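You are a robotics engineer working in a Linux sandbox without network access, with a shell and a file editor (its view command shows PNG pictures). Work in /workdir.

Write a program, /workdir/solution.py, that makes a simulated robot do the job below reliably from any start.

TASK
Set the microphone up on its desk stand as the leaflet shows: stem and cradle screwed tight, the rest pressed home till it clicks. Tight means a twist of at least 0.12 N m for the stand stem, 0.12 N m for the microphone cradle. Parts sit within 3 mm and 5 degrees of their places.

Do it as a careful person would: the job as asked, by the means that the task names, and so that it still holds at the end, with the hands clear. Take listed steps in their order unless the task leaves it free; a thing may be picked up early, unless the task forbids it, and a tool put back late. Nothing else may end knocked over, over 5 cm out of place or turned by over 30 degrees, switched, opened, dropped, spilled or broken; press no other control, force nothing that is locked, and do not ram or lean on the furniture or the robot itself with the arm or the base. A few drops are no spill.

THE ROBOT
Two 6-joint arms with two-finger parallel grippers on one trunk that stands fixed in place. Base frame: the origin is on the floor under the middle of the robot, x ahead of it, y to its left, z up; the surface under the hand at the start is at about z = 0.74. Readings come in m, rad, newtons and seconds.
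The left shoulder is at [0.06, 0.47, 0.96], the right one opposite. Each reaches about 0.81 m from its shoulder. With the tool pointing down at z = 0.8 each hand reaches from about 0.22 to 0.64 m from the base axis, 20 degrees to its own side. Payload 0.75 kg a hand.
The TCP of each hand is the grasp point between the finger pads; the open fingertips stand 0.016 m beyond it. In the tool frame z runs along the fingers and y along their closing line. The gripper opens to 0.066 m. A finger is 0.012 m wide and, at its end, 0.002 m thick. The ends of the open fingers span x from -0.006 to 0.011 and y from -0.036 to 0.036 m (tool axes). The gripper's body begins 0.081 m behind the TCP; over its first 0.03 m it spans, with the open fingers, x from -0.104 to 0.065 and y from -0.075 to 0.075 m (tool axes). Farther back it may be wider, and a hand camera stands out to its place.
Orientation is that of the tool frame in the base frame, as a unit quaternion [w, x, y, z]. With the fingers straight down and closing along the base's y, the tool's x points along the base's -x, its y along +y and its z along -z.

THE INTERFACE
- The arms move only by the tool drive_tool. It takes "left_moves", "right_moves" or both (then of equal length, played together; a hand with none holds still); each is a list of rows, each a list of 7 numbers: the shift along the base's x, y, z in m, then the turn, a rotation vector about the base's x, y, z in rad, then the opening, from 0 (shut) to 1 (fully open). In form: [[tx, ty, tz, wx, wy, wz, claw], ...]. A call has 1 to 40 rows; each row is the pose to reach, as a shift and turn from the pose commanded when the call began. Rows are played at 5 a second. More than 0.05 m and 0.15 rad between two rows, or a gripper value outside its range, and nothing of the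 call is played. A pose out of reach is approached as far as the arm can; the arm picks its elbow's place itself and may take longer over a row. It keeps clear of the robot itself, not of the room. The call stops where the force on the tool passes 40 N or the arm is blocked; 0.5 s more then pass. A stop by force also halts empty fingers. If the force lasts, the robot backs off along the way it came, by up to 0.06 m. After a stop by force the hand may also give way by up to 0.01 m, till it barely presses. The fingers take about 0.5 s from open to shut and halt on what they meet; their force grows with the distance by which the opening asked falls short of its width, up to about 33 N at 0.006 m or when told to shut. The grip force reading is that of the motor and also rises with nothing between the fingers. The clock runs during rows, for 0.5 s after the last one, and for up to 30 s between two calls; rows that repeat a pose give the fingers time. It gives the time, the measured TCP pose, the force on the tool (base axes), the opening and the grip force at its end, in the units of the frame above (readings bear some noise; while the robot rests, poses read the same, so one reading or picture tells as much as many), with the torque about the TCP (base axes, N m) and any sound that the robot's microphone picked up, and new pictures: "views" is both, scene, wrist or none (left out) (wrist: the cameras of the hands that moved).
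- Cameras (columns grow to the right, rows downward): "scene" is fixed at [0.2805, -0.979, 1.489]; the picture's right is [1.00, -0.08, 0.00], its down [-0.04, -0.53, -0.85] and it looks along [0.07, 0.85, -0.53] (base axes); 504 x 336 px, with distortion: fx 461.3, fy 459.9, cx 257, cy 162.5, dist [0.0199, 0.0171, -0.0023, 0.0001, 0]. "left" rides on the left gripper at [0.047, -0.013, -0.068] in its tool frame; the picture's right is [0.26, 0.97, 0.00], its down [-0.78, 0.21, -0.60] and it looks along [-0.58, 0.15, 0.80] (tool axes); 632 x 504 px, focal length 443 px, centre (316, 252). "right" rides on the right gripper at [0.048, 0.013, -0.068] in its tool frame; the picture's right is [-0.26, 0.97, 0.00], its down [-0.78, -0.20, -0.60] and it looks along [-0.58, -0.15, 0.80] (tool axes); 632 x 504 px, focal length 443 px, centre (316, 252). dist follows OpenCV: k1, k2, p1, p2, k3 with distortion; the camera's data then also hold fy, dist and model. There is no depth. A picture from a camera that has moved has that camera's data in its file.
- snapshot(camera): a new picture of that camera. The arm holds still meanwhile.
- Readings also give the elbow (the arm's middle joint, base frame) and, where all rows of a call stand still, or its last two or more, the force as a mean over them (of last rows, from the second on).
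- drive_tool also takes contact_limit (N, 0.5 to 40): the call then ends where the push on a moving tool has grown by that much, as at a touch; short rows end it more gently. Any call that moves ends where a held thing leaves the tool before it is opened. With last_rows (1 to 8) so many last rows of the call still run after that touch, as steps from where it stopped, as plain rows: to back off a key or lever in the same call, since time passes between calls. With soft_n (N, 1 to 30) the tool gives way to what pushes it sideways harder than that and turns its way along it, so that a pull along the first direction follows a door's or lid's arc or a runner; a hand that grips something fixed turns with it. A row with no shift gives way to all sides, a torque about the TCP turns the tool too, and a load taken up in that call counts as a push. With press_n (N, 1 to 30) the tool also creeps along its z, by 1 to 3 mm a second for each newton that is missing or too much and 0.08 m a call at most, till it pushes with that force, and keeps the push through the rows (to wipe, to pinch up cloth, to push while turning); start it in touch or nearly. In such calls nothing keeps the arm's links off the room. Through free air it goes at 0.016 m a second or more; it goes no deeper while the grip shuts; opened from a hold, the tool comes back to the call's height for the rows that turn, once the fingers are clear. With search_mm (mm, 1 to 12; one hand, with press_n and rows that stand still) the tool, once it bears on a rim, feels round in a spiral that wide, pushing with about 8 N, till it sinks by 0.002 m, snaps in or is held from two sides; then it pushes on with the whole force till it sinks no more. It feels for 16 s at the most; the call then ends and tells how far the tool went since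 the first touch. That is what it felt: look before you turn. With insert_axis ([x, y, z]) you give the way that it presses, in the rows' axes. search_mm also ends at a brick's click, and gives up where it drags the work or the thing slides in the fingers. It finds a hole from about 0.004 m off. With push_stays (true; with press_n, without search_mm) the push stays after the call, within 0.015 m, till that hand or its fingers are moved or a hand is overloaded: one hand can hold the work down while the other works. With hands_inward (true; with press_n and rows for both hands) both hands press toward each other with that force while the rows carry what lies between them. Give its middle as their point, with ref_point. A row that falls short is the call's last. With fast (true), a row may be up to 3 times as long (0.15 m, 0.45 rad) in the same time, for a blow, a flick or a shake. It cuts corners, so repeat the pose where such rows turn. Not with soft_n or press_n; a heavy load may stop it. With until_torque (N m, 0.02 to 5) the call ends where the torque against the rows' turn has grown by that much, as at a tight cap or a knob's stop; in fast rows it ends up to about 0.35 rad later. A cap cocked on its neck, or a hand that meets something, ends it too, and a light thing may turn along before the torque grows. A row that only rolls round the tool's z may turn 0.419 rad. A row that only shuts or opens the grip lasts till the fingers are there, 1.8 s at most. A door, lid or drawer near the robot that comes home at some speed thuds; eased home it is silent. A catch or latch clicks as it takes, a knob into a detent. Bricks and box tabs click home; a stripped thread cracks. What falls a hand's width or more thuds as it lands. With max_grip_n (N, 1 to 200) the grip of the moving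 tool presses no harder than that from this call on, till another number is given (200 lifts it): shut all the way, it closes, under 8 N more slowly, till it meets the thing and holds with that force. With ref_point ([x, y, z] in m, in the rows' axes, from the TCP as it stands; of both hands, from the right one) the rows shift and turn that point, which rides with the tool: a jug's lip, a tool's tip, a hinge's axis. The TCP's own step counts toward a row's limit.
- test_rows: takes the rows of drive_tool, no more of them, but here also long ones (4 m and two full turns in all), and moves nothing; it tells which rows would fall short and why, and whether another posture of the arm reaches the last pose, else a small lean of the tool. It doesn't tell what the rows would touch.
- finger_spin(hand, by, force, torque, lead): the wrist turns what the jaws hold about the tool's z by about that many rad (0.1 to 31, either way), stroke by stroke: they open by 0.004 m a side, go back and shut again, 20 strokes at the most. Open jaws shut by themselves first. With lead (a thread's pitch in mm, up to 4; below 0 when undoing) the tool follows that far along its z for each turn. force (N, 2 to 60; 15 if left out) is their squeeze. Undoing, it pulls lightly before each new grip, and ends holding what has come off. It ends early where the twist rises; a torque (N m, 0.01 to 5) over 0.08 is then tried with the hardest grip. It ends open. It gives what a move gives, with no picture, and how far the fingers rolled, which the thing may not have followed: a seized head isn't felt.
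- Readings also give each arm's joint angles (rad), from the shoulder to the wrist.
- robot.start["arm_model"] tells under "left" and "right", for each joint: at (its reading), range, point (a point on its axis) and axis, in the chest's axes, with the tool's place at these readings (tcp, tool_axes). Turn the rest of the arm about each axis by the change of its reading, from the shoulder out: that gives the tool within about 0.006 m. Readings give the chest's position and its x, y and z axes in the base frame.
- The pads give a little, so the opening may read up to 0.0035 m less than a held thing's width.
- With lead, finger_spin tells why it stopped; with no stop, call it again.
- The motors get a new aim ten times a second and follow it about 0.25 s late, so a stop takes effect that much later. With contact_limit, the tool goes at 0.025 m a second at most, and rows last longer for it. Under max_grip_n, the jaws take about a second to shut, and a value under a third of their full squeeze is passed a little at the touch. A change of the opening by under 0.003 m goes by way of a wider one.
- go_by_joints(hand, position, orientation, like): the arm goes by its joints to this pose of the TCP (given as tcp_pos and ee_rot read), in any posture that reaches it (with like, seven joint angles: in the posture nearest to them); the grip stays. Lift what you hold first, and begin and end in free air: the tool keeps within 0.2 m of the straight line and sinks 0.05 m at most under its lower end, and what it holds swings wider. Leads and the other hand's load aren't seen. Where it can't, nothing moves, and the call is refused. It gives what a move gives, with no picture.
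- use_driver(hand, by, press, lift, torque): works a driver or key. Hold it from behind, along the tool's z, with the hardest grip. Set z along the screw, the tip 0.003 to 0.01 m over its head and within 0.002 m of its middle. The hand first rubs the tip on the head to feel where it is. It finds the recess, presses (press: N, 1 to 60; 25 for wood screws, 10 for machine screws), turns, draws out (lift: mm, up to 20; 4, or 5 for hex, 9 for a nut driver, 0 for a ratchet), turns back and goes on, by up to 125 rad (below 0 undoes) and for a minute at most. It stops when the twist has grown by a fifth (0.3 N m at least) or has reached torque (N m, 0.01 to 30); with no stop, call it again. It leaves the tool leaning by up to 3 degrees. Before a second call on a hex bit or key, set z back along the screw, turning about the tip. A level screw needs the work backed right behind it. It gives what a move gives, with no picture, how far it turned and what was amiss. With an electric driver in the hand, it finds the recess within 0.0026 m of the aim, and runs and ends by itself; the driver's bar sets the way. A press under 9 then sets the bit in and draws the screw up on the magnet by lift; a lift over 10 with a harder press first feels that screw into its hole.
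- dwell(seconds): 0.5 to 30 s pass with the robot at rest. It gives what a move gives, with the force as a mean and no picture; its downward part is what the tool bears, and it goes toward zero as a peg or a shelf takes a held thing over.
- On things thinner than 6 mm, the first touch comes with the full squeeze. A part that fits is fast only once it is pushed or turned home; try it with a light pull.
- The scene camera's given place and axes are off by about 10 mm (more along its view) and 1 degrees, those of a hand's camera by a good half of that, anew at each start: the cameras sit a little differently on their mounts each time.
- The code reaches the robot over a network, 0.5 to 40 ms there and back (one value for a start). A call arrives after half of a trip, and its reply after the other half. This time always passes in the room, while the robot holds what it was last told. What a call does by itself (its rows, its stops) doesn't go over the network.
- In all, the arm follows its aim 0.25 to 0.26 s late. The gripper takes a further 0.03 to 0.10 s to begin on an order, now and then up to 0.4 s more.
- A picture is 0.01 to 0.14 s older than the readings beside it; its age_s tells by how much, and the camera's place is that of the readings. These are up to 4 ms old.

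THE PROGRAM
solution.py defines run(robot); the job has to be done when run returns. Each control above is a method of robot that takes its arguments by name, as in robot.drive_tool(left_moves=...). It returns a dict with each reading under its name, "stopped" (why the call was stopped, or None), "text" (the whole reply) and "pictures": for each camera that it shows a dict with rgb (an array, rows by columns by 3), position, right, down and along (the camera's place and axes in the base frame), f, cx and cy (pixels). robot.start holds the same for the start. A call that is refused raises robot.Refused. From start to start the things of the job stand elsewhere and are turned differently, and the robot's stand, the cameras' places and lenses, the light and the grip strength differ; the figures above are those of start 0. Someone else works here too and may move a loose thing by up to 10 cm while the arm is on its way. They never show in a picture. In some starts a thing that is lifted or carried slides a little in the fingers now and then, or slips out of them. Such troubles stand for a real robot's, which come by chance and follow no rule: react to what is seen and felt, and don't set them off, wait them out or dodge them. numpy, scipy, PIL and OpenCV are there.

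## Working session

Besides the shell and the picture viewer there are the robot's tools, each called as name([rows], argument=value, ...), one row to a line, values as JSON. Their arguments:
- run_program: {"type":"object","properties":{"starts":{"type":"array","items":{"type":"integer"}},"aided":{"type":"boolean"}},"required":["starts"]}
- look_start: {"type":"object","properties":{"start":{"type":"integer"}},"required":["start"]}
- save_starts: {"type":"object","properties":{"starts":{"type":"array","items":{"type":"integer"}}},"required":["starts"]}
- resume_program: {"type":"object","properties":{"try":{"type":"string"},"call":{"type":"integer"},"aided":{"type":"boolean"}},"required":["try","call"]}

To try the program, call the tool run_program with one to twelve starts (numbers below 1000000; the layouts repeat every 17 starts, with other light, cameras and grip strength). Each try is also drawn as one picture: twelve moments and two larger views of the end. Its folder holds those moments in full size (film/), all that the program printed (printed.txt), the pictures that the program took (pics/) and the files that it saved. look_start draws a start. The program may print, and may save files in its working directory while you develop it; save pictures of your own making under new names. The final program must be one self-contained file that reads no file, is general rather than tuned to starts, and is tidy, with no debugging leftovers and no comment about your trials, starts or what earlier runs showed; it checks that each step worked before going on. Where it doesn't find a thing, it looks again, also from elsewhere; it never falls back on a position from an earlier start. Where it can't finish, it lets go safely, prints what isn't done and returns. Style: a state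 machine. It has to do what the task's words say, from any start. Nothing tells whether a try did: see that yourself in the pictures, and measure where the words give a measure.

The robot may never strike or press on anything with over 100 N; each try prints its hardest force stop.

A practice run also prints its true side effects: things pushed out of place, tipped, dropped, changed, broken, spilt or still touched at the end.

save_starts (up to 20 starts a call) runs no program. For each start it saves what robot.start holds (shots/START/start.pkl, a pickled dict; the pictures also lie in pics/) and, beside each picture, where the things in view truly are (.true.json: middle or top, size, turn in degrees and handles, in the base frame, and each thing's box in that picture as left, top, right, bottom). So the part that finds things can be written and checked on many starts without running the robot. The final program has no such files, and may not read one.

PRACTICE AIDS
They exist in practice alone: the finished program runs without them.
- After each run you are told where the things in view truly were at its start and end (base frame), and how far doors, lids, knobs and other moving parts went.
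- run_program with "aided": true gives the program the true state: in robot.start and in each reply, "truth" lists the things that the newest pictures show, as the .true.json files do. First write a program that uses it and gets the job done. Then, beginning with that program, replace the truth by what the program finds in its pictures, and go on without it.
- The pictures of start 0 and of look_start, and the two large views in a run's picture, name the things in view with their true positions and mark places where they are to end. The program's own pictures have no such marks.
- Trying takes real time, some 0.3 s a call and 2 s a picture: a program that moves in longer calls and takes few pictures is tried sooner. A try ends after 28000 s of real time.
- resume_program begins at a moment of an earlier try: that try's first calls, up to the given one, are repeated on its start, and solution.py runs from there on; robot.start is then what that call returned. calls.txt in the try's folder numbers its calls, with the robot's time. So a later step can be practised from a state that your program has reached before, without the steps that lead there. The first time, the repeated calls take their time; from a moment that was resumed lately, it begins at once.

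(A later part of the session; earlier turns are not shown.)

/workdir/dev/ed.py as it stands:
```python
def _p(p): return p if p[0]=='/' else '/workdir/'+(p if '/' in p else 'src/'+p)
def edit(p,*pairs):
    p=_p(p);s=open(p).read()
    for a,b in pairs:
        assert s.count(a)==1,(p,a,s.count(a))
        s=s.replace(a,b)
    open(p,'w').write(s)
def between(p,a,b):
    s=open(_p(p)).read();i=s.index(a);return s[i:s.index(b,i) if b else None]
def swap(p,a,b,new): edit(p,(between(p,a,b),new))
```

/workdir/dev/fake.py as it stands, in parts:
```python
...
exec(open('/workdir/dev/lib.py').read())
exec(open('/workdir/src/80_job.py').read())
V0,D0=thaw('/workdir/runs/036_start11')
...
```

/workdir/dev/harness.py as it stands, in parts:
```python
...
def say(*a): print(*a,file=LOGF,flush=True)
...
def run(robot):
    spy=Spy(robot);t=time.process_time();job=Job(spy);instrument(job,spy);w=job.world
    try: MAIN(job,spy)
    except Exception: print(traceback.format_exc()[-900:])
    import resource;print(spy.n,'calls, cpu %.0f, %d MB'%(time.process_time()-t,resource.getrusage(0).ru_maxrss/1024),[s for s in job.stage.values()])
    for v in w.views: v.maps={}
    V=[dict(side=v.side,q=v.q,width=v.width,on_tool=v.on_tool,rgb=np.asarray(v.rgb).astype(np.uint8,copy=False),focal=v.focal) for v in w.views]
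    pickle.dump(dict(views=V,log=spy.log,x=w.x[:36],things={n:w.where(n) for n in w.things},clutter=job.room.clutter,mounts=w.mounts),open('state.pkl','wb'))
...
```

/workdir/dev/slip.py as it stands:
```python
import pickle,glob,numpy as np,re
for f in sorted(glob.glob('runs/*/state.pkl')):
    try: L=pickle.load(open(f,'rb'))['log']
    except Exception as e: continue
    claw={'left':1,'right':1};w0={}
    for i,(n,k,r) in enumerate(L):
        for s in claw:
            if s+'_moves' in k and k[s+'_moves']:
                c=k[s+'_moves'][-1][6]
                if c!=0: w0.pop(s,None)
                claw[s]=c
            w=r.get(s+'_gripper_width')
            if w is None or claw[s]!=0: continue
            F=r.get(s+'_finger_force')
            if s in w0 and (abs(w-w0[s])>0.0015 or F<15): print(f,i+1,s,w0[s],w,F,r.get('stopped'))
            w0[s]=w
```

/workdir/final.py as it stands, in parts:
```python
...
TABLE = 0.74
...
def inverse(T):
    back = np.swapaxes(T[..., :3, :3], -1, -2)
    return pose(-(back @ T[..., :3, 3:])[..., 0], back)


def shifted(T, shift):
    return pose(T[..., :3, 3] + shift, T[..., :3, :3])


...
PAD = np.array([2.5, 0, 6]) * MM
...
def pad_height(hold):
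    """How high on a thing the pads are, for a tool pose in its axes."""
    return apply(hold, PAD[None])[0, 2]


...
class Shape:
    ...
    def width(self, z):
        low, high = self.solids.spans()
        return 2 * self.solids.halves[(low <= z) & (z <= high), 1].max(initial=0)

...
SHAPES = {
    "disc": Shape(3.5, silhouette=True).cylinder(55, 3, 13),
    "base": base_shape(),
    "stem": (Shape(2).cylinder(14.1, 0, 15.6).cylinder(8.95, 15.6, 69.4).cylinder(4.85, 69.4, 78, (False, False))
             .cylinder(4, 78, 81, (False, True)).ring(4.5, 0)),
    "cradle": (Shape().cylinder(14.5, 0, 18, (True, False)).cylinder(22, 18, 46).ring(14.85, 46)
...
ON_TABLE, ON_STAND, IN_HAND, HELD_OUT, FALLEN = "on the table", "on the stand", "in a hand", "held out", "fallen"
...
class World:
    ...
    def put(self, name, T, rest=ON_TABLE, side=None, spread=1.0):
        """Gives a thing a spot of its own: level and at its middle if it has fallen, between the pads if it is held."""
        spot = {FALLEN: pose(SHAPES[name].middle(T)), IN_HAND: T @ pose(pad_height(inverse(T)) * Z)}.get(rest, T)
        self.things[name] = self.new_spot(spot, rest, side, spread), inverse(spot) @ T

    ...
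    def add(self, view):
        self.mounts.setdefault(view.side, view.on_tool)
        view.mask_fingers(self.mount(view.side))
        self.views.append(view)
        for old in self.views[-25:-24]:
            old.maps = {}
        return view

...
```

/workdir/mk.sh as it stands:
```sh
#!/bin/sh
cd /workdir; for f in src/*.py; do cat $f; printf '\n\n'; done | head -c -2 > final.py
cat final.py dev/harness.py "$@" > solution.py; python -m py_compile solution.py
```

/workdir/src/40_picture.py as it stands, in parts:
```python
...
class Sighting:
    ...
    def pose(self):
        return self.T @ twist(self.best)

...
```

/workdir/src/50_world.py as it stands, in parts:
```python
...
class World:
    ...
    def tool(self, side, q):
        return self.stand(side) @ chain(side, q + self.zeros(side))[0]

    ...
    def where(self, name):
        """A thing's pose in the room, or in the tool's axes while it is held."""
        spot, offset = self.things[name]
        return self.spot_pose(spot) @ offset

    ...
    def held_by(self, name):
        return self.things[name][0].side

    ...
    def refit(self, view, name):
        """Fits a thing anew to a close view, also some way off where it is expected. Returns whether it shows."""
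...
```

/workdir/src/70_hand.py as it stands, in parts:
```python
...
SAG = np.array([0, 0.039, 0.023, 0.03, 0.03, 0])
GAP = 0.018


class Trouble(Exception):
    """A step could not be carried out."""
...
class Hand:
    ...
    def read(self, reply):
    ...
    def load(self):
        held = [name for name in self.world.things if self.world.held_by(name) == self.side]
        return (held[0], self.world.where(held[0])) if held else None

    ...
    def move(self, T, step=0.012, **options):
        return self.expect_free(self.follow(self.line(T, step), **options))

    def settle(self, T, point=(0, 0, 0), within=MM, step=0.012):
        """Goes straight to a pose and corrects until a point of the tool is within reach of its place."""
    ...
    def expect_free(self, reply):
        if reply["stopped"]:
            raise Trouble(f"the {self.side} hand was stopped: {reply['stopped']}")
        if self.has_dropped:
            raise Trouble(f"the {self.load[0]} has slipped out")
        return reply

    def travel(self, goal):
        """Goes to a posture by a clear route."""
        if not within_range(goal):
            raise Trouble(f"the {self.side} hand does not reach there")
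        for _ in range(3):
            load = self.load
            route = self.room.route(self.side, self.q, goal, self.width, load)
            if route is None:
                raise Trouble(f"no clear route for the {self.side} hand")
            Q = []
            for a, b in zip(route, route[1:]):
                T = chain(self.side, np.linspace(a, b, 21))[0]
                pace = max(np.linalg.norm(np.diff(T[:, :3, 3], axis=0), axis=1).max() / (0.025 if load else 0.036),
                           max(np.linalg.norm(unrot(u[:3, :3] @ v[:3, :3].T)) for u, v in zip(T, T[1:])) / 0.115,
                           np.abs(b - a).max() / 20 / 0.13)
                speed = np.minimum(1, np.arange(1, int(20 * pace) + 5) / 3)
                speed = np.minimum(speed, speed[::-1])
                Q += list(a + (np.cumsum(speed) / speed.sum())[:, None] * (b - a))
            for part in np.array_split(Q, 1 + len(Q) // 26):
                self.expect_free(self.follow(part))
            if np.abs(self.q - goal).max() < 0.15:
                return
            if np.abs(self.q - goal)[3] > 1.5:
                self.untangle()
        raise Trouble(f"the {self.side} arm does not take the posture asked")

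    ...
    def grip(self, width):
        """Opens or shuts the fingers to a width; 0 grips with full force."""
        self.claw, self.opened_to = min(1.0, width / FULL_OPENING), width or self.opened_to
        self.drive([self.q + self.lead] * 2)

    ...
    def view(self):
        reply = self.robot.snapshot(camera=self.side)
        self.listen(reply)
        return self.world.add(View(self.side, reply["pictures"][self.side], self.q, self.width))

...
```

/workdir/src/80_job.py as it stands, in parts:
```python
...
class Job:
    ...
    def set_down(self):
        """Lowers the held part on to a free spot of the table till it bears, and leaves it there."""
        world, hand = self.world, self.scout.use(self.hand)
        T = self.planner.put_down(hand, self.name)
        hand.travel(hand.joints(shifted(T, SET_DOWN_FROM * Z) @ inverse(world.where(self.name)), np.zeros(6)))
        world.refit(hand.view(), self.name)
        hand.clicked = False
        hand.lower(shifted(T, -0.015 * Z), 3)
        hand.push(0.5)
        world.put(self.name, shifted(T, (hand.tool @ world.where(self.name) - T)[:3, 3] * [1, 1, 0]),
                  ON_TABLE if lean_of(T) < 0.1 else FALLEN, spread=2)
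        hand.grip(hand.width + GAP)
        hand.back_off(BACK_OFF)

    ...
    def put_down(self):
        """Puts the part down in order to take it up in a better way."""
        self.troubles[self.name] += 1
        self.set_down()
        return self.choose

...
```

View /workdir/m1.png

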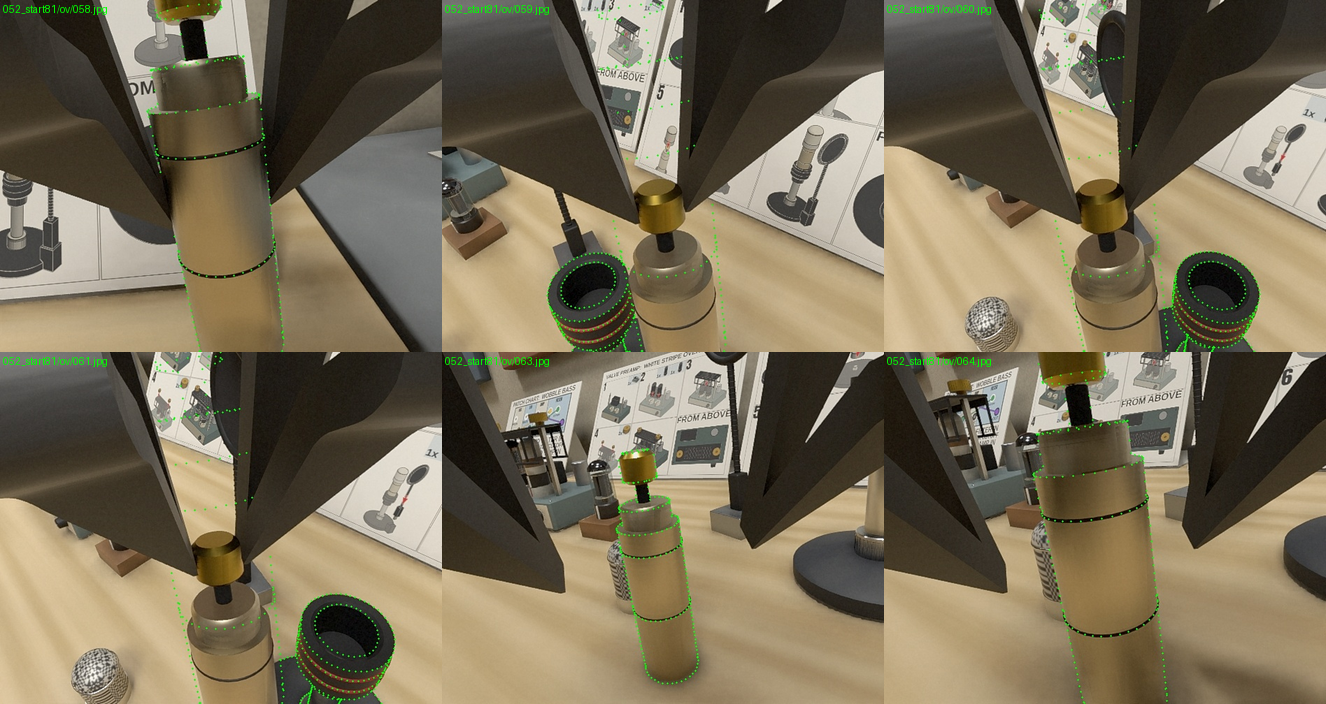

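```bash
cd /workdir; cat > /tmp/e2.py <<'EOF'
exec(open('/workdir/dev/ed.py').read())
edit('70_hand.py',
('''            raise Trouble(f"the {self.load[0]} has slipped out")
        return reply
''','''            raise Trouble(f"the {self.load[0]} has slipped out")
        if self.load and self.feels_slide():
            raise Trouble(f"the {self.load[0]} has slid in the fingers")
        return reply

    def feels_slide(self):
        """Whether the fingers have closed in on a narrower stretch of the load. If so, its new pose is noted."""
        name, T = self.load
        slides = np.arange(0, 0.08, 0.002)
        widths = np.array([SHAPES[name].width(pad_height(inverse(T)) + slide) for slide in slides])
        fitting = slides[np.abs(widths - PAD_GIVE - self.width) < 0.003]
        if not len(fitting) or fitting[0] == 0:
            return False
        self.world.put(name, T @ pose(-fitting[:6].mean() * Z), IN_HAND, self.side)
        return True
'''),
('''GAP = 0.018
''','''GAP, PAD_GIVE = 0.018, 0.0015
'''),
('''np.array_split(Q, 1 + len(Q) // 26)''','''np.array_split(Q, 1 + len(Q) // (6 if load else 26))'''))
edit('80_job.py',
('''        T = self.planner.put_down(hand, self.name)
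''','''        world.refit(hand.view(), self.name)
        T = self.planner.put_down(hand, self.name)
'''))
EOF
python /tmp/e2.py; ./mk.sh; ls dev; sed -n 1,60p dev/q1.py | head -40; grep -n "class View" -A32 src/40_picture.py
```

```text
b1.py
b2.py
b3.py
b4.py
b5.py
base.py
c1.py
c2.py
c3.py
cal11.pkl
cal13.pkl
cal7.pkl
cal8.pkl
calG.pkl
calX.pkl
cals.py
cases.py
casesa.pkl
casesb.pkl
cl.py
cl2.py
cl3.py
cm.py
crop.py
d1.py
d2.py
d3.py
e1.py
e2.py
e3.py
e4.py
ed.py
ep.py
ep.sh
ep2.py
f1.py
f2.py
fake.py
fall.py
fit0.pkl
fit1.pkl
fmean.pkl
fs.py
g1.py
g2.py
g3.py
g4.py
g5.py
gp.pkl
h1.py
h2.py
h3.py
h4.py
h5.py
h6.py
harness.py
k1.py
k2.py
k3.py
k4.py
k5.py
k6.py
k7.py
kin.py
lib.py
look_log.py
mock.py
mot.py
mv.py
o1.txt
o2.txt
p1.py
p2.py
p3.py
p4.py
p5.py
p6.py
p7.py
p8.py
p9.py
phys.py
q1.py
r1.py
r2.py
r3.py
r4.py
reach.py
replay.py
s1.py
sg.py
sg2.py
sg3.py
sg4.py
sg5.py
sg6.py
show.py
slip.py
stat.py
t1.py
t2.py
t3.py
t4.py
t5.py
t6.py
t7.py
t8.py
t9.py
tw.py
tw2.py
u1.py
u2.py
v1.py
v2.py
v3.py
vis.py
w1.py
why.py
why2.py
why3.py
x1.py
x2.py
x3.py
x4.py
y1.py
z1.py
z2.py
z3.py
z4.py
z5.py
z6.py
z7.py
z8.py
import re,glob,sys,collections
D=collections.defaultdict(list)
for f in sorted(glob.glob('/workdir/runs/04[3-9]*/log.txt')+glob.glob('/workdir/runs/0[5-9]*/log.txt')):
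    for b in open(f).read().split('\n== '):
        L=b.split('\n');h=L[0].split()
        if len(h)<4: continue
        k=0
        for l in L[1:]:
            if re.match(r'  v\d+',l):
                for j,m in enumerate(re.finditer(r'(\w+) q([\d.]+)/(\d+)',l)):
                    kk=k if h[2] in('pick','hand_over','carry') or k==0 else 1
                    D[h[2],h[3],kk,m.group(1)].append((float(m.group(2)),f.split('/')[-2][1:].replace('start','')+':'+l.split()[0][1:]+('!' if 'TROUBLE' in b else '')))
                k+=1
for k in sorted(D):
    v=sorted(D[k])
    if len(v)>8: print(*k,'n',len(v),'med',v[len(v)//2][0],'low',*['%.2f(%s)'%x for x in v[:3]])
23:class View:
24-    """A hand camera's picture, the readings that go with it and what was measured in it."""
25-
26-    def __init__(self, side, shot, q, width):
27-        self.side, self.q, self.width = side, q, width
28-        self.rgb = np.asarray(shot["rgb"])
29-        self.size = np.array(self.rgb.shape[1::-1])
30-        self.focal, self.centre = shot["f"], np.array([shot["cx"], shot["cy"]]) - 0.5
31-        self.on_tool = inverse(chain(side, q)[0]) @ camera_pose(shot)
32-        self.sightings, self.block, self.maps = {}, None, {}
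33-        self.open_pixels = np.ones(self.rgb.shape[:2], bool)
34-
35-    def project(self, points):
36-        return self.focal * points[..., :2] / np.maximum(points[..., 2:], 0.003) + self.centre
37-
38-    def lookup(self, image, pixels, layer=None):
39-        """The image's values at the pixels, and which of them are in the picture and off the fingers."""
40-        whole = np.clip(pixels + 0.5, 0, self.size - 1).astype(np.int32)
41-        column, row = whole[..., 0], whole[..., 1]
42-        shown = ((whole > 0) & (whole < self.size - 1)).all(-1) & self.open_pixels[row, column]
43-        return image[row, column] if layer is None else image[layer, row, column], shown
44-
45-    def mask_fingers(self, camera_on_tool):
46-        mask = np.zeros(self.rgb.shape[:2], np.uint8)
47-        for sign in (-1, 1):
48-            corners = apply(inverse(camera_on_tool), finger_corners(self.width, sign, -0.055))
49-            cv2.fillConvexPoly(mask, cv2.convexHull(self.project(corners).astype(np.int32)), 1)
50-        self.open_pixels = cv2.dilate(mask, round_kernel(5)) == 0
51-
52-    def wood(self):
53-        """Which pixels have the colour of the table's top."""
54-        if "wood" not in self.maps:
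55-            red, green, blue = cv2.split(np.log(blur(self.rgb.astype(np.float32), 1.2) + 4))
```

run_program(starts=[80,81,23,28,19,50])

```text
start 80: the program ran to its end; ended at 822 s after 470 calls; force stops 0; side effects: none; picture: runs/055_start80/film.png
truly, at the start (base frame, m): stand stem middle [0.315, 0.055, 0.78], turned -27.0 degrees; microphone cradle middle [0.561, -0.055, 0.763], turned -27.0 degrees; microphone body middle [0.483, 0.14, 0.799], turned 121.0 degrees; mesh grille middle [0.292, 0.14, 0.766], turned 41.0 degrees; pop shield middle [0.451, 0.211, 0.869], turned -67.0 degrees; thumb nut middle [0.456, 0.427, 0.892], turned -90.0 degrees; new valve middle [0.45, 0.32, 0.791], turned -90.0 degrees; valve guard middle [0.456, 0.495, 0.859], turned -90.0 degrees; milky valve middle [0.456, 0.469, 0.828], turned -90.0 degrees; valve holder middle [0.45, 0.32, 0.751], turned -90.0 degrees; shield holder middle [0.451, 0.211, 0.752], turned -67.0 degrees; preamp gain knob middle [0.413, 0.431, 0.764], turned to -140.0 degrees (shut -140.0, open 140.0); stand base middle [0.44, 0.022, 0.758], turned -90.0 degrees; thumb nut middle [0.456, 0.563, 0.892], turned -90.0 degrees; valve middle [0.456, 0.521, 0.828], turned -90.0 degrees; valve preamp middle [0.48, 0.495, 0.817], turned -90.0 degrees
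truly, at the end (base frame, m): stand stem middle [0.436, 0.034, 0.801], turned -30.0 degrees; microphone cradle middle [0.436, 0.034, 0.854], turned 3.0 degrees; microphone body middle [0.436, 0.034, 0.91], turned 28.0 degrees; mesh grille middle [0.436, 0.034, 0.962], turned 123.0 degrees; pop shield middle [0.438, -0.026, 0.882], turned -89.0 degrees; thumb nut middle [0.456, 0.427, 0.892], turned -90.0 degrees; thumb nut middle [0.456, 0.563, 0.892], turned -90.0 degrees; valve guard middle [0.456, 0.495, 0.859], turned -90.0 degrees; milky valve middle [0.456, 0.469, 0.828], turned -90.0 degrees; valve middle [0.456, 0.521, 0.828], turned -90.0 degrees; preamp gain knob middle [0.413, 0.431, 0.764], turned to -140.0 degrees (shut -140.0, open 140.0); brown mailer left back ear middle [0.358, -0.47, 0.741], turned to 0.0 degrees (shut 90.0, open 0.0); brown mailer left inner wall middle [0.265, -0.373, 0.741], turned to 0.0 degrees (shut 90.0, open 0.0); brown mailer back wall middle [0.359, -0.58, 0.741], turned to -0.0 degrees (shut 90.0, open 0.0); new valve middle [0.45, 0.32, 0.791], turned -90.0 degrees; cassette album middle [0.435, -0.335, 0.774], turned -22.0 degrees
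truly, parts that move: preamp gain knob turns from -140 (shut) to 140 (open) degrees: -140 at the start, -140 to -140 on the way, -140 at the end; brown mailer left inner wall turns from 90 (shut) to 0 (open) degrees: 0 at the start, 0 to 0 on the way, 0 at the end; brown mailer left outer wall turns from 90 (shut) to 0 (open) degrees: -0 at the start, -0 to -0 on the way, -0 at the end; brown mailer left wall top turns from 90 (shut) to 0 (open) degrees: 0 at the start, 0 to 0 on the way, 0 at the end; brown mailer left front ear turns from 90 (shut) to 0 (open) degrees: -0 at the start, -0 to -0 on the way, -0 at the end; brown mailer front wall turns from 90 (shut) to 0 (open) degrees: -0 at the start, -0 to -0 on the way, -0 at the end; brown mailer left back ear turns from 90 (shut) to 0 (open) degrees: 0 at the start, 0 to 0 on the way, 0 at the end; brown mailer left lid wing turns from 90 (shut) to 0 (open) degrees: 0 at the start, 0 to 0 on the way, 0 at the end
The microphone is set up.
470 calls, cpu 108, 493 MB ['done', 'done', 'done', 'done', 'done']

start 81: the program ran to its end; ended at 785 s after 441 calls; force stops 0; side effects: none; picture: runs/055_start81/film.png
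truly, at the start (base frame, m): stand stem middle [0.441, -0.124, 0.78], turned -164.0 degrees; microphone cradle middle [0.367, -0.112, 0.763], turned 107.0 degrees; microphone body middle [0.596, -0.134, 0.799], turned -121.0 degrees; mesh grille middle [0.341, 0.177, 0.766], turned 114.0 degrees; pop shield middle [0.501, 0.163, 0.869], turned -22.0 degrees; cassette album middle [0.435, -0.335, 0.774], turned -22.0 degrees; brown mailer left inner wall middle [0.265, -0.373, 0.741], turned to 0.0 degrees (shut 90.0, open 0.0); stand base middle [0.44, 0.022, 0.758], turned -90.0 degrees; brown mailer left wall top middle [0.265, -0.413, 0.741], turned to 0.0 degrees (shut 90.0, open 0.0); new valve middle [0.45, 0.32, 0.791], turned -90.0 degrees; thumb nut middle [0.456, 0.427, 0.892], turned -90.0 degrees; brown mailer left outer wall middle [0.265, -0.454, 0.741], turned to -0.0 degrees (shut 90.0, open 0.0); shield holder middle [0.501, 0.163, 0.752], turned -22.0 degrees; brown mailer left back ear middle [0.358, -0.47, 0.741], turned to 0.0 degrees (shut 90.0, open 0.0); valve holder middle [0.45, 0.32, 0.751], turned -90.0 degrees
truly, at the end (base frame, m): stand stem middle [0.433, 0.033, 0.801], turned -145.0 degrees; microphone cradle middle [0.433, 0.033, 0.854], turned 82.0 degrees; microphone body middle [0.433, 0.033, 0.91], turned -76.0 degrees; mesh grille middle [0.433, 0.033, 0.962], turned 39.0 degrees; pop shield middle [0.438, -0.027, 0.882], turned -86.0 degrees; brown mailer left outer wall middle [0.265, -0.454, 0.741], turned to -0.0 degrees (shut 90.0, open 0.0); brown mailer left wall top middle [0.265, -0.413, 0.741], turned to 0.0 degrees (shut 90.0, open 0.0); brown mailer left back ear middle [0.358, -0.47, 0.741], turned to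 0.0 degrees (shut 90.0, open 0.0); brown mailer left front ear middle [0.172, -0.47, 0.741], turned to -0.0 degrees (shut 90.0, open 0.0); brown mailer middle [0.265, -0.58, 0.741], turned -90.0 degrees; brown mailer left inner wall middle [0.265, -0.373, 0.741], turned to 0.0 degrees (shut 90.0, open 0.0); brown mailer back wall middle [0.359, -0.58, 0.741], turned to -0.0 degrees (shut 90.0, open 0.0); brown mailer front wall middle [0.171, -0.58, 0.741], turned to -0.0 degrees (shut 90.0, open 0.0); cassette album middle [0.435, -0.335, 0.774], turned -22.0 degrees; new valve middle [0.45, 0.32, 0.791], turned -90.0 degrees; brown mailer left lid wing middle [0.451, -0.475, 0.741], turned to 0.0 degrees (shut 90.0, open 0.0)
truly, parts that move: brown mailer left inner wall turns from 90 (shut) to 0 (open) degrees: 0 at the start, 0 to 0 on the way, 0 at the end; brown mailer left wall top turns from 90 (shut) to 0 (open) degrees: 0 at the start, 0 to 0 on the way, 0 at the end; brown mailer left outer wall turns from 90 (shut) to 0 (open) degrees: -0 at the start, -0 to -0 on the way, -0 at the end; brown mailer left back ear turns from 90 (shut) to 0 (open) degrees: 0 at the start, 0 to 0 on the way, 0 at the end; brown mailer left lid wing turns from 90 (shut) to 0 (open) degrees: 0 at the start, 0 to 0 on the way, 0 at the end; brown mailer back wall turns from 90 (shut) to 0 (open) degrees: -0 at the start, -0 to -0 on the way, -0 at the end; brown mailer lid turns from 90 (shut) to 0 (open) degrees: -0 at the start, -0 to -0 on the way, -0 at the end; brown mailer tuck flap turns from 90 (shut) to 0 (open) degrees: -0 at the start, -0 to -0 on the way, -0 at the end
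The microphone is set up.
441 calls, cpu 104, 501 MB ['done', 'done', 'done', 'done', 'done']

start 23: the program ran to its end; ended at 959 s after 548 calls; force stops 0; side effects: none; picture: runs/055_start23/film.png
truly, at the start (base frame, m): stand stem middle [0.535, 0.212, 0.78], turned -17.0 degrees; microphone cradle middle [0.588, -0.049, 0.763], turned 168.0 degrees; microphone body middle [0.625, -0.136, 0.799], turned 174.0 degrees; mesh grille middle [0.328, -0.178, 0.766], turned -19.0 degrees; pop shield middle [0.468, 0.143, 0.869], turned -70.0 degrees; stand base middle [0.44, -0.028, 0.758], turned -90.0 degrees; cassette album middle [0.435, -0.385, 0.774], turned -22.0 degrees; new valve middle [0.45, 0.27, 0.791], turned -90.0 degrees; thumb nut middle [0.456, 0.377, 0.892], turned -90.0 degrees; shield holder middle [0.468, 0.143, 0.752], turned -70.0 degrees; valve holder middle [0.45, 0.27, 0.751], turned -90.0 degrees; brown mailer left inner wall middle [0.265, -0.423, 0.741], turned to 0.0 degrees (shut 90.0, open 0.0); brown mailer left wall top middle [0.265, -0.463, 0.741], turned to 0.0 degrees (shut 90.0, open 0.0); valve guard middle [0.456, 0.445, 0.859], turned -90.0 degrees; milky valve middle [0.456, 0.419, 0.828], turned -90.0 degrees; preamp gain knob middle [0.413, 0.381, 0.764], turned to -140.0 degrees (shut -140.0, open 140.0)
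truly, at the end (base frame, m): stand stem middle [0.433, -0.033, 0.801], turned -5.0 degrees; microphone cradle middle [0.433, -0.033, 0.854], turned 157.0 degrees; microphone body middle [0.433, -0.033, 0.91], turned -149.0 degrees; mesh grille middle [0.433, -0.033, 0.962], turned -106.0 degrees; pop shield middle [0.429, -0.093, 0.882], turned -94.0 degrees; valve guard middle [0.456, 0.445, 0.859], turned -90.0 degrees; thumb nut middle [0.456, 0.377, 0.892], turned -90.0 degrees; milky valve middle [0.456, 0.419, 0.828], turned -90.0 degrees; brown mailer left wall top middle [0.265, -0.463, 0.741], turned to 0.0 degrees (shut 90.0, open 0.0); brown mailer left outer wall middle [0.265, -0.504, 0.741], turned to -0.0 degrees (shut 90.0, open 0.0); brown mailer left inner wall middle [0.265, -0.423, 0.741], turned to 0.0 degrees (shut 90.0, open 0.0); brown mailer left front ear middle [0.172, -0.52, 0.741], turned to -0.0 degrees (shut 90.0, open 0.0); brown mailer left back ear middle [0.358, -0.52, 0.741], turned to 0.0 degrees (shut 90.0, open 0.0); cassette album middle [0.435, -0.385, 0.774], turned -22.0 degrees; brown mailer middle [0.265, -0.63, 0.741], turned -90.0 degrees; valve preamp middle [0.48, 0.445, 0.817], turned -90.0 degrees
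truly, parts that move: brown mailer left inner wall turns from 90 (shut) to 0 (open) degrees: 0 at the start, 0 to 0 on the way, 0 at the end; brown mailer left wall top turns from 90 (shut) to 0 (open) degrees: 0 at the start, 0 to 0 on the way, 0 at the end; preamp gain knob turns from -140 (shut) to 140 (open) degrees: -140 at the start, -140 to -140 on the way, -140 at the end; brown mailer left lid wing turns from 90 (shut) to 0 (open) degrees: 0 at the start, 0 to 0 on the way, 0 at the end; brown mailer lid turns from 90 (shut) to 0 (open) degrees: -0 at the start, -0 to -0 on the way, -0 at the end; brown mailer tuck flap turns from 90 (shut) to 0 (open) degrees: -0 at the start, -0 to -0 on the way, -0 at the end; brown mailer back wall turns from 90 (shut) to 0 (open) degrees: -0 at the start, -0 to -0 on the way, -0 at the end; brown mailer left outer wall turns from 90 (shut) to 0 (open) degrees: -0 at the start, -0 to -0 on the way, -0 at the end
Trouble: the stem is not where it was
The microphone is set up.
548 calls, cpu 122, 502 MB ['done', 'done', 'done', 'done', 'done']

start 28: the program ran to its end; ended at 807 s after 446 calls; force stops 0; side effects: none; picture: runs/055_start28/film.png
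truly, at the start (base frame, m): stand stem middle [0.336, -0.197, 0.78], turned 71.0 degrees; microphone cradle middle [0.588, -0.213, 0.763], turned -63.0 degrees; microphone body middle [0.443, -0.204, 0.799], turned -64.0 degrees; mesh grille middle [0.575, 0.024, 0.766], turned -119.0 degrees; pop shield middle [0.447, 0.076, 0.869], turned -7.0 degrees; new valve middle [0.45, 0.22, 0.791], turned -90.0 degrees; thumb nut middle [0.456, 0.327, 0.892], turned -90.0 degrees; shield holder middle [0.447, 0.076, 0.752], turned -7.0 degrees; valve holder middle [0.45, 0.22, 0.751], turned -90.0 degrees; stand base middle [0.44, -0.078, 0.758], turned -90.0 degrees; valve guard middle [0.456, 0.395, 0.859], turned -90.0 degrees; milky valve middle [0.456, 0.369, 0.828], turned -90.0 degrees; preamp gain knob middle [0.413, 0.331, 0.764], turned to -140.0 degrees (shut -140.0, open 140.0); valve middle [0.456, 0.421, 0.828], turned -90.0 degrees; thumb nut middle [0.456, 0.463, 0.892], turned -90.0 degrees; valve preamp middle [0.48, 0.395, 0.817], turned -90.0 degrees
truly, at the end (base frame, m): stand stem middle [0.438, -0.071, 0.801], turned 76.0 degrees; microphone cradle middle [0.438, -0.071, 0.854], turned -54.0 degrees; microphone body middle [0.438, -0.071, 0.91], turned -12.0 degrees; mesh grille middle [0.438, -0.071, 0.962], turned -127.0 degrees; pop shield middle [0.443, -0.131, 0.882], turned -83.0 degrees; thumb nut middle [0.456, 0.463, 0.892], turned -90.0 degrees; valve guard middle [0.456, 0.395, 0.859], turned -90.0 degrees; thumb nut middle [0.456, 0.327, 0.892], turned -90.0 degrees; milky valve middle [0.456, 0.369, 0.828], turned -90.0 degrees; cassette album middle [0.435, -0.435, 0.774], turned -22.0 degrees; preamp gain knob middle [0.413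, 0.331, 0.764], turned to -140.0 degrees (shut -140.0, open 140.0); valve preamp middle [0.48, 0.395, 0.817], turned -90.0 degrees; brown mailer left lid wing middle [0.451, -0.575, 0.741], turned to 0.0 degrees (shut 90.0, open 0.0); brown mailer back wall middle [0.359, -0.68, 0.741], turned to -0.0 degrees (shut 90.0, open 0.0); scrap tray middle [0.47, 0.575, 0.754], turned -88.0 degrees
truly, parts that move: preamp gain knob turns from -140 (shut) to 140 (open) degrees: -140 at the start, -140 to -140 on the way, -140 at the end; brown mailer left inner wall turns from 90 (shut) to 0 (open) degrees: 0 at the start, 0 to 0 on the way, 0 at the end; brown mailer left back ear turns from 90 (shut) to 0 (open) degrees: 0 at the start, 0 to 0 on the way, 0 at the end; brown mailer left wall top turns from 90 (shut) to 0 (open) degrees: 0 at the start, 0 to 0 on the way, 0 at the end; brown mailer left lid wing turns from 90 (shut) to 0 (open) degrees: 0 at the start, 0 to 0 on the way, 0 at the end; brown mailer left outer wall turns from 90 (shut) to 0 (open) degrees: -0 at the start, -0 to -0 on the way, -0 at the end; brown mailer left front ear turns from 90 (shut) to 0 (open) degrees: -0 at the start, -0 to -0 on the way, -0 at the end; brown mailer back wall turns from 90 (shut) to 0 (open) degrees: -0 at the start, -0 to -0 on the way, -0 at the end
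The microphone is set up.
446 calls, cpu 103, 502 MB ['done', 'done', 'done', 'done', 'done']

start 19: the program ran to its end; ended at 770 s after 429 calls; force stops 0; side effects: none; picture: runs/055_start19/film.png
truly, at the start (base frame, m): stand stem middle [0.596, 0.161, 0.78], turned 35.0 degrees; microphone cradle middle [0.308, 0.058, 0.763], turned 142.0 degrees; microphone body middle [0.382, 0.07, 0.799], turned 178.0 degrees; mesh grille middle [0.361, -0.081, 0.766], turned -131.0 degrees; pop shield middle [0.439, 0.202, 0.869], turned -48.0 degrees; stand base middle [0.49, 0.072, 0.758], turned -90.0 degrees; shield holder middle [0.439, 0.202, 0.752], turned -48.0 degrees; cassette album middle [0.485, -0.285, 0.774], turned -22.0 degrees; new valve middle [0.5, 0.37, 0.791], turned -90.0 degrees; brown mailer left inner wall middle [0.315, -0.323, 0.741], turned to 0.0 degrees (shut 90.0, open 0.0); thumb nut middle [0.506, 0.477, 0.892], turned -90.0 degrees; brown mailer left wall top middle [0.315, -0.363, 0.741], turned to 0.0 degrees (shut 90.0, open 0.0); valve holder middle [0.5, 0.37, 0.751], turned -90.0 degrees
truly, at the end (base frame, m): microphone cradle middle [0.485, 0.087, 0.854], turned 146.0 degrees; microphone body middle [0.485, 0.087, 0.91], turned -167.0 degrees; mesh grille middle [0.485, 0.087, 0.962], turned -131.0 degrees; pop shield middle [0.484, 0.027, 0.882], turned -91.0 degrees; thumb nut middle [0.506, 0.477, 0.892], turned -90.0 degrees; brown mailer middle [0.315, -0.53, 0.741], turned -90.0 degrees; brown mailer left outer wall middle [0.315, -0.404, 0.741], turned to -0.0 degrees (shut 90.0, open 0.0); brown mailer left wall top middle [0.315, -0.363, 0.741], turned to 0.0 degrees (shut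 90.0, open 0.0); brown mailer back wall middle [0.409, -0.53, 0.741], turned to -0.0 degrees (shut 90.0, open 0.0); brown mailer left back ear middle [0.408, -0.42, 0.741], turned to 0.0 degrees (shut 90.0, open 0.0); brown mailer left inner wall middle [0.315, -0.323, 0.741], turned to 0.0 degrees (shut 90.0, open 0.0); new valve middle [0.5, 0.37, 0.791], turned -90.0 degrees; brown mailer lid middle [0.502, -0.53, 0.741], turned to -0.0 degrees (shut 90.0, open 0.0); valve holder middle [0.5, 0.37, 0.751], turned -90.0 degrees; brown mailer left lid wing middle [0.501, -0.425, 0.741], turned to 0.0 degrees (shut 90.0, open 0.0)
truly, parts that move: brown mailer left inner wall turns from 90 (shut) to 0 (open) degrees: 0 at the start, 0 to 0 on the way, 0 at the end; brown mailer left wall top turns from 90 (shut) to 0 (open) degrees: 0 at the start, 0 to 0 on the way, 0 at the end; brown mailer left lid wing turns from 90 (shut) to 0 (open) degrees: 0 at the start, 0 to 0 on the way, 0 at the end; brown mailer left back ear turns from 90 (shut) to 0 (open) degrees: 0 at the start, 0 to 0 on the way, 0 at the end; brown mailer lid turns from 90 (shut) to 0 (open) degrees: -0 at the start, -0 to -0 on the way, -0 at the end; brown mailer back wall turns from 90 (shut) to 0 (open) degrees: -0 at the start, -0 to -0 on the way, -0 at the end; brown mailer tuck flap turns from 90 (shut) to 0 (open) degrees: -0 at the start, -0 to -0 on the way, -0 at the end; brown mailer left outer wall turns from 90 (shut) to 0 (open) degrees: -0 at the start, -0 to -0 on the way, -0 at the end
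The microphone is set up.
429 calls, cpu 100, 499 MB ['done', 'done', 'done', 'done', 'done']

start 50: the program ran to its end; ended at 837 s after 469 calls; force stops 0; side effects: none; picture: runs/055_start50/film.png
truly, at the start (base frame, m): stand stem middle [0.376, 0.161, 0.78], turned -131.0 degrees; microphone cradle middle [0.429, -0.163, 0.763], turned -44.0 degrees; microphone body middle [0.593, -0.066, 0.799], turned -178.0 degrees; mesh grille middle [0.501, 0.185, 0.766], turned 65.0 degrees; pop shield middle [0.484, 0.084, 0.869], turned -76.0 degrees; thumb nut middle [0.456, 0.377, 0.892], turned -90.0 degrees; new valve middle [0.45, 0.27, 0.791], turned -90.0 degrees; valve guard middle [0.456, 0.445, 0.859], turned -90.0 degrees; milky valve middle [0.456, 0.419, 0.828], turned -90.0 degrees; stand base middle [0.44, -0.028, 0.758], turned -90.0 degrees; valve holder middle [0.45, 0.27, 0.751], turned -90.0 degrees; preamp gain knob middle [0.413, 0.381, 0.764], turned to -140.0 degrees (shut -140.0, open 140.0); shield holder middle [0.484, 0.084, 0.752], turned -76.0 degrees; thumb nut middle [0.456, 0.513, 0.892], turned -90.0 degrees; cassette album middle [0.435, -0.385, 0.774], turned -22.0 degrees
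truly, at the end (base frame, m): stand stem middle [0.435, -0.029, 0.801], turned 168.0 degrees; microphone cradle middle [0.435, -0.029, 0.854], turned -11.0 degrees; microphone body middle [0.435, -0.029, 0.91], turned -158.0 degrees; mesh grille middle [0.435, -0.029, 0.962], turned 1.0 degrees; pop shield middle [0.434, -0.089, 0.882], turned -90.0 degrees; thumb nut middle [0.456, 0.513, 0.892], turned -90.0 degrees; valve guard middle [0.456, 0.445, 0.859], turned -90.0 degrees; thumb nut middle [0.456, 0.377, 0.892], turned -90.0 degrees; valve middle [0.456, 0.471, 0.828], turned -90.0 degrees; milky valve middle [0.456, 0.419, 0.828], turned -90.0 degrees; brown mailer left inner wall middle [0.265, -0.423, 0.741], turned to 0.0 degrees (shut 90.0, open 0.0); brown mailer left front ear middle [0.172, -0.52, 0.741], turned to -0.0 degrees (shut 90.0, open 0.0); brown mailer left back ear middle [0.358, -0.52, 0.741], turned to 0.0 degrees (shut 90.0, open 0.0); cassette album middle [0.435, -0.385, 0.774], turned -22.0 degrees; preamp gain knob middle [0.413, 0.381, 0.764], turned to -140.0 degrees (shut -140.0, open 140.0); valve preamp middle [0.48, 0.445, 0.817], turned -90.0 degrees
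truly, parts that move: preamp gain knob turns from -140 (shut) to 140 (open) degrees: -140 at the start, -140 to -140 on the way, -140 at the end; brown mailer left back ear turns from 90 (shut) to 0 (open) degrees: 0 at the start, 0 to 0 on the way, 0 at the end; brown mailer left inner wall turns from 90 (shut) to 0 (open) degrees: 0 at the start, 0 to 0 on the way, 0 at the end; brown mailer left lid wing turns from 90 (shut) to 0 (open) degrees: 0 at the start, 0 to 0 on the way, 0 at the end; brown mailer left wall top turns from 90 (shut) to 0 (open) degrees: 0 at the start, 0 to 0 on the way, 0 at the end; brown mailer left outer wall turns from 90 (shut) to 0 (open) degrees: -0 at the start, -0 to -0 on the way, -0 at the end; brown mailer back wall turns from 90 (shut) to 0 (open) degrees: -0 at the start, -0 to -0 on the way, -0 at the end; brown mailer left front ear turns from 90 (shut) to 0 (open) degrees: -0 at the start, -0 to -0 on the way, -0 at the end
The microphone is set up.
469 calls, cpu 108, 487 MB ['done', 'done', 'done', 'done', 'done']
```

```bash
cd /workdir; grep -n -B14 -A14 TROUBLE runs/055_start23/log.txt | cut -c1-190; for r in 75 76 78; do grep -B4 -A8 TROUBLE runs/052_start$r/log.txt | cut -c1-150; echo; done; python dev/slip.py | grep 055; cat dev/z7.py
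```

```text
55-     grip w0.0268
56-  ! 161 stopped in row 4 (right hand): the torque grew by the amount asked; the commanded pose is now the measured one None
57-     roll 2.90 q6 -1.17 tw -0.085 Fz 0.1
58-     roll 0.05 q6 -1.16 tw 0.130 Fz 6.3
59-     roll 0.05 q6 -1.10 tw 0.087 Fz 5.4
60-     roll 0.05 q6 -1.04 tw 0.116 Fz 3.3
61-     roll 0.05 q6 -1.00 tw 0.015 Fz 3.2
62-     roll 0.05 q6 -0.95 tw 0.092 Fz 7.1
63-     roll 0.05 q6 -0.90 tw 0.152 Fz 5.3
64-     roll 0.05 q6 -0.85 tw 0.128 Fz 4.2
65-     roll 0.05 q6 -0.79 tw 0.058 Fz 4.4
66-     roll 0.05 q6 -0.75 tw 0.112 Fz 8.7
67-     roll 0.05 q6 -0.69 tw 0.039 Fz 5.8
68-  v35 c176 r stem q0.43/130 d[-0.7 -2.3  1.5][0.2 0.1 0. ] base None off[ 8.  -4.6  0.5] l0.2
69:  TROUBLE the stem is not where it was
70-== 176 t343 recover stem left
71-== 180 t350 find stem left
72-  shows base 3 0.59 [ 0.429 -0.027  0.74 ] 0.0
73-  shows stem 3 0.3 [ 0.435 -0.02   0.754] 1.0
74-  shows stem 3 0.5 [ 0.429 -0.027  0.76 ] 0.0
75-  shows stem 3 0.2 [ 0.424 -0.099  0.763] 93.0
76-== 194 t371 screw stem left
77-  v42 c198 r stem q0.51/182 d[ 0.6 -0.2  0.4][-0.2  0.   0. ]
78-     roll 0.05 q6 -1.45 tw 0.032 Fz 1.9
79-  v43 c202 r stem q0.39/134 d[ 0.4 -0.3  0.1][-0.1  0.2  0. ] base None off[ 1.  -0.3  0.2] l0.2
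80-     grip w0.0263
81-  ! 206 stopped in row 9 (right hand): the torque grew by the amount asked; the commanded pose is now the measured one None
82-     roll 2.90 q6 -0.70 tw -0.103 Fz 4.4
83-     roll 0.05 q6 -0.68 tw 0.095 Fz 9.1
  shows shield 2 0.37 [0.412 0.108 0.74 ] 0.0
  CHECK body [ 0.2 -0.2 -0.3] lean 0.1
== 413 t693 pick grille right
  v69 c416 r grille None
  TROUBLE the grille is not where it was
== 416 t699 recover grille right
== 420 t706 find grille right
  shows grille 3 0.62 [ 0.31  -0.156  0.74 ] 0.0
  shows grille 3 0.28 [ 0.294 -0.125  0.759] 89.0
  shows grille 3 0.29 [ 0.315 -0.167  0.761] 90.0
  shows grille 3 0.36 [ 0.297 -0.132  0.762] 92.0
  shows grille 3 0.35 [ 0.309 -0.155  0.786] 176.0
  shows grille 3 0.41 [ 0.31  -0.157  0.785] 177.0

  shows body 2 0.53 [0.422 0.123 0.74 ] 0.0
  CHECK stem [-0.   0.1 -0.4] lean 0.0
== 168 t337 pick cradle right
  v37 c173 r cradle None
  TROUBLE the cradle is not where it was
== 173 t350 recover cradle right
== 177 t357 find cradle right
  shows cradle 3 0.52 [0.304 0.077 0.74 ] 0.0
  shows cradle 3 0.22 [0.305 0.047 0.753] 51.0
  shows cradle 3 0.24 [0.305 0.046 0.755] 54.0
  shows cradle 3 0.25 [0.301 0.047 0.752] 49.0
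  shows cradle 3 0.22 [0.303 0.046 0.754] 52.0
  shows cradle 3 0.28 [0.302 0.048 0.75 ] 46.0

  v30 c106 r stem q0.36/126 d[-1.  -0.4 -0.6][-0.1  0.   0. ] base None off[ 3.7 -5.3  3.5] l0.2
     grip w0.0270
     roll 2.90 q6 1.45 tw 0.042 Fz 8.1
  v31 c114 r stem q0.38/125 d[-0.7  0.  -0.6][0.  0.1 0. ] base None off[ 4.  -6.1  3. ] l0.3
  TROUBLE the stem is not where it was
== 114 t244 recover stem left
== 118 t251 find stem left
  shows base 3 0.6 [ 0.442 -0.076  0.74 ] 0.0
  shows stem 3 0.48 [ 0.441 -0.076  0.763] 0.0
== 133 t282 screw stem left
  v38 c137 r stem q0.51/183 d[ 0.3 -0.7  0.8][0. 0. 0.]
     roll 0.01 q6 -1.50 tw -0.012 Fz 2.6
  v39 c141 r stem q0.39/126 d[ 0.1 -0.1 -0.4][-0.2  0.   0. ] base None off[ 0.4 -0.8  2.4] l0.2

def MAIN(job,spy):
    w=job.world;done=set();rng=np.random.default_rng(int(abs(job.hands['left'].q[0])*1e4))
    def wrap_state(n,names):
        f=getattr(job,n)
        def g():
            if job.name in names and (n,job.name) not in done:
                done.add((n,job.name));thing=names[job.name]
                if thing=='giveup': job.troubles[job.name]=MOST_TROUBLES;raise Trouble('giving up on purpose')
                h,hold=job.planner.pick(thing);t=(w.where(thing)@hold)[:3,2]+1e-3*(w.where(thing)[:3,3]-SHOULDER[h.side]);a=np.arctan2(t[1],t[0])+rng.uniform(-.15,.15)+np.pi*(rng.random()<.3);d=rng.uniform(.02,.06)*np.array([np.cos(a),np.sin(a),0]);say('  BELIEF SHIFT',thing,d)
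                w.renew(thing,shifted(w.where(thing),d)@pose(R=spin(2,rng.uniform(-.3,.3))))
            return f()
        setattr(job,n,g)
    wrap_state('pick',{n:n for n in PARTS});wrap_state('enter',dict(shield='giveup'))
    job.run()
```

```bash
cd /workdir; cat > dev/z9.py <<'EOF'

def MAIN(job,spy):
    w=job.world;done=set();k=int(abs(job.hands['left'].q[0])*1e4)
    rng=np.random.default_rng(k)
    slides=dict(stem=[.034,.037][k%2],body=[.05,.028,.054][k%3],grille=.018)
    f=job.pick
    def g():
        r=f();n=job.name
        if n in slides and n not in done and w.held_by(n):
            done.add(n);h=job.hand;held=w.things[n];T=w.where(n);say('  SLIDE',n,slides[n])
            w.put(n,h.tool@T,HELD_OUT)
            h.settle(shifted(h.tool,(TABLE+.001-(h.tool@T)[2,3])*Z),PAD,step=.005);h.grip(h.width+.012)
            h.settle(shifted(h.tool,slides[n]*Z),PAD,step=.005);h.grip(0);h.move(shifted(h.tool,.03*Z),step=.005)
            w.things[n]=held
        return r
    job.pick=g
    job.run()
EOF
./mk.sh dev/z9.py
```

```text
(no output)
```

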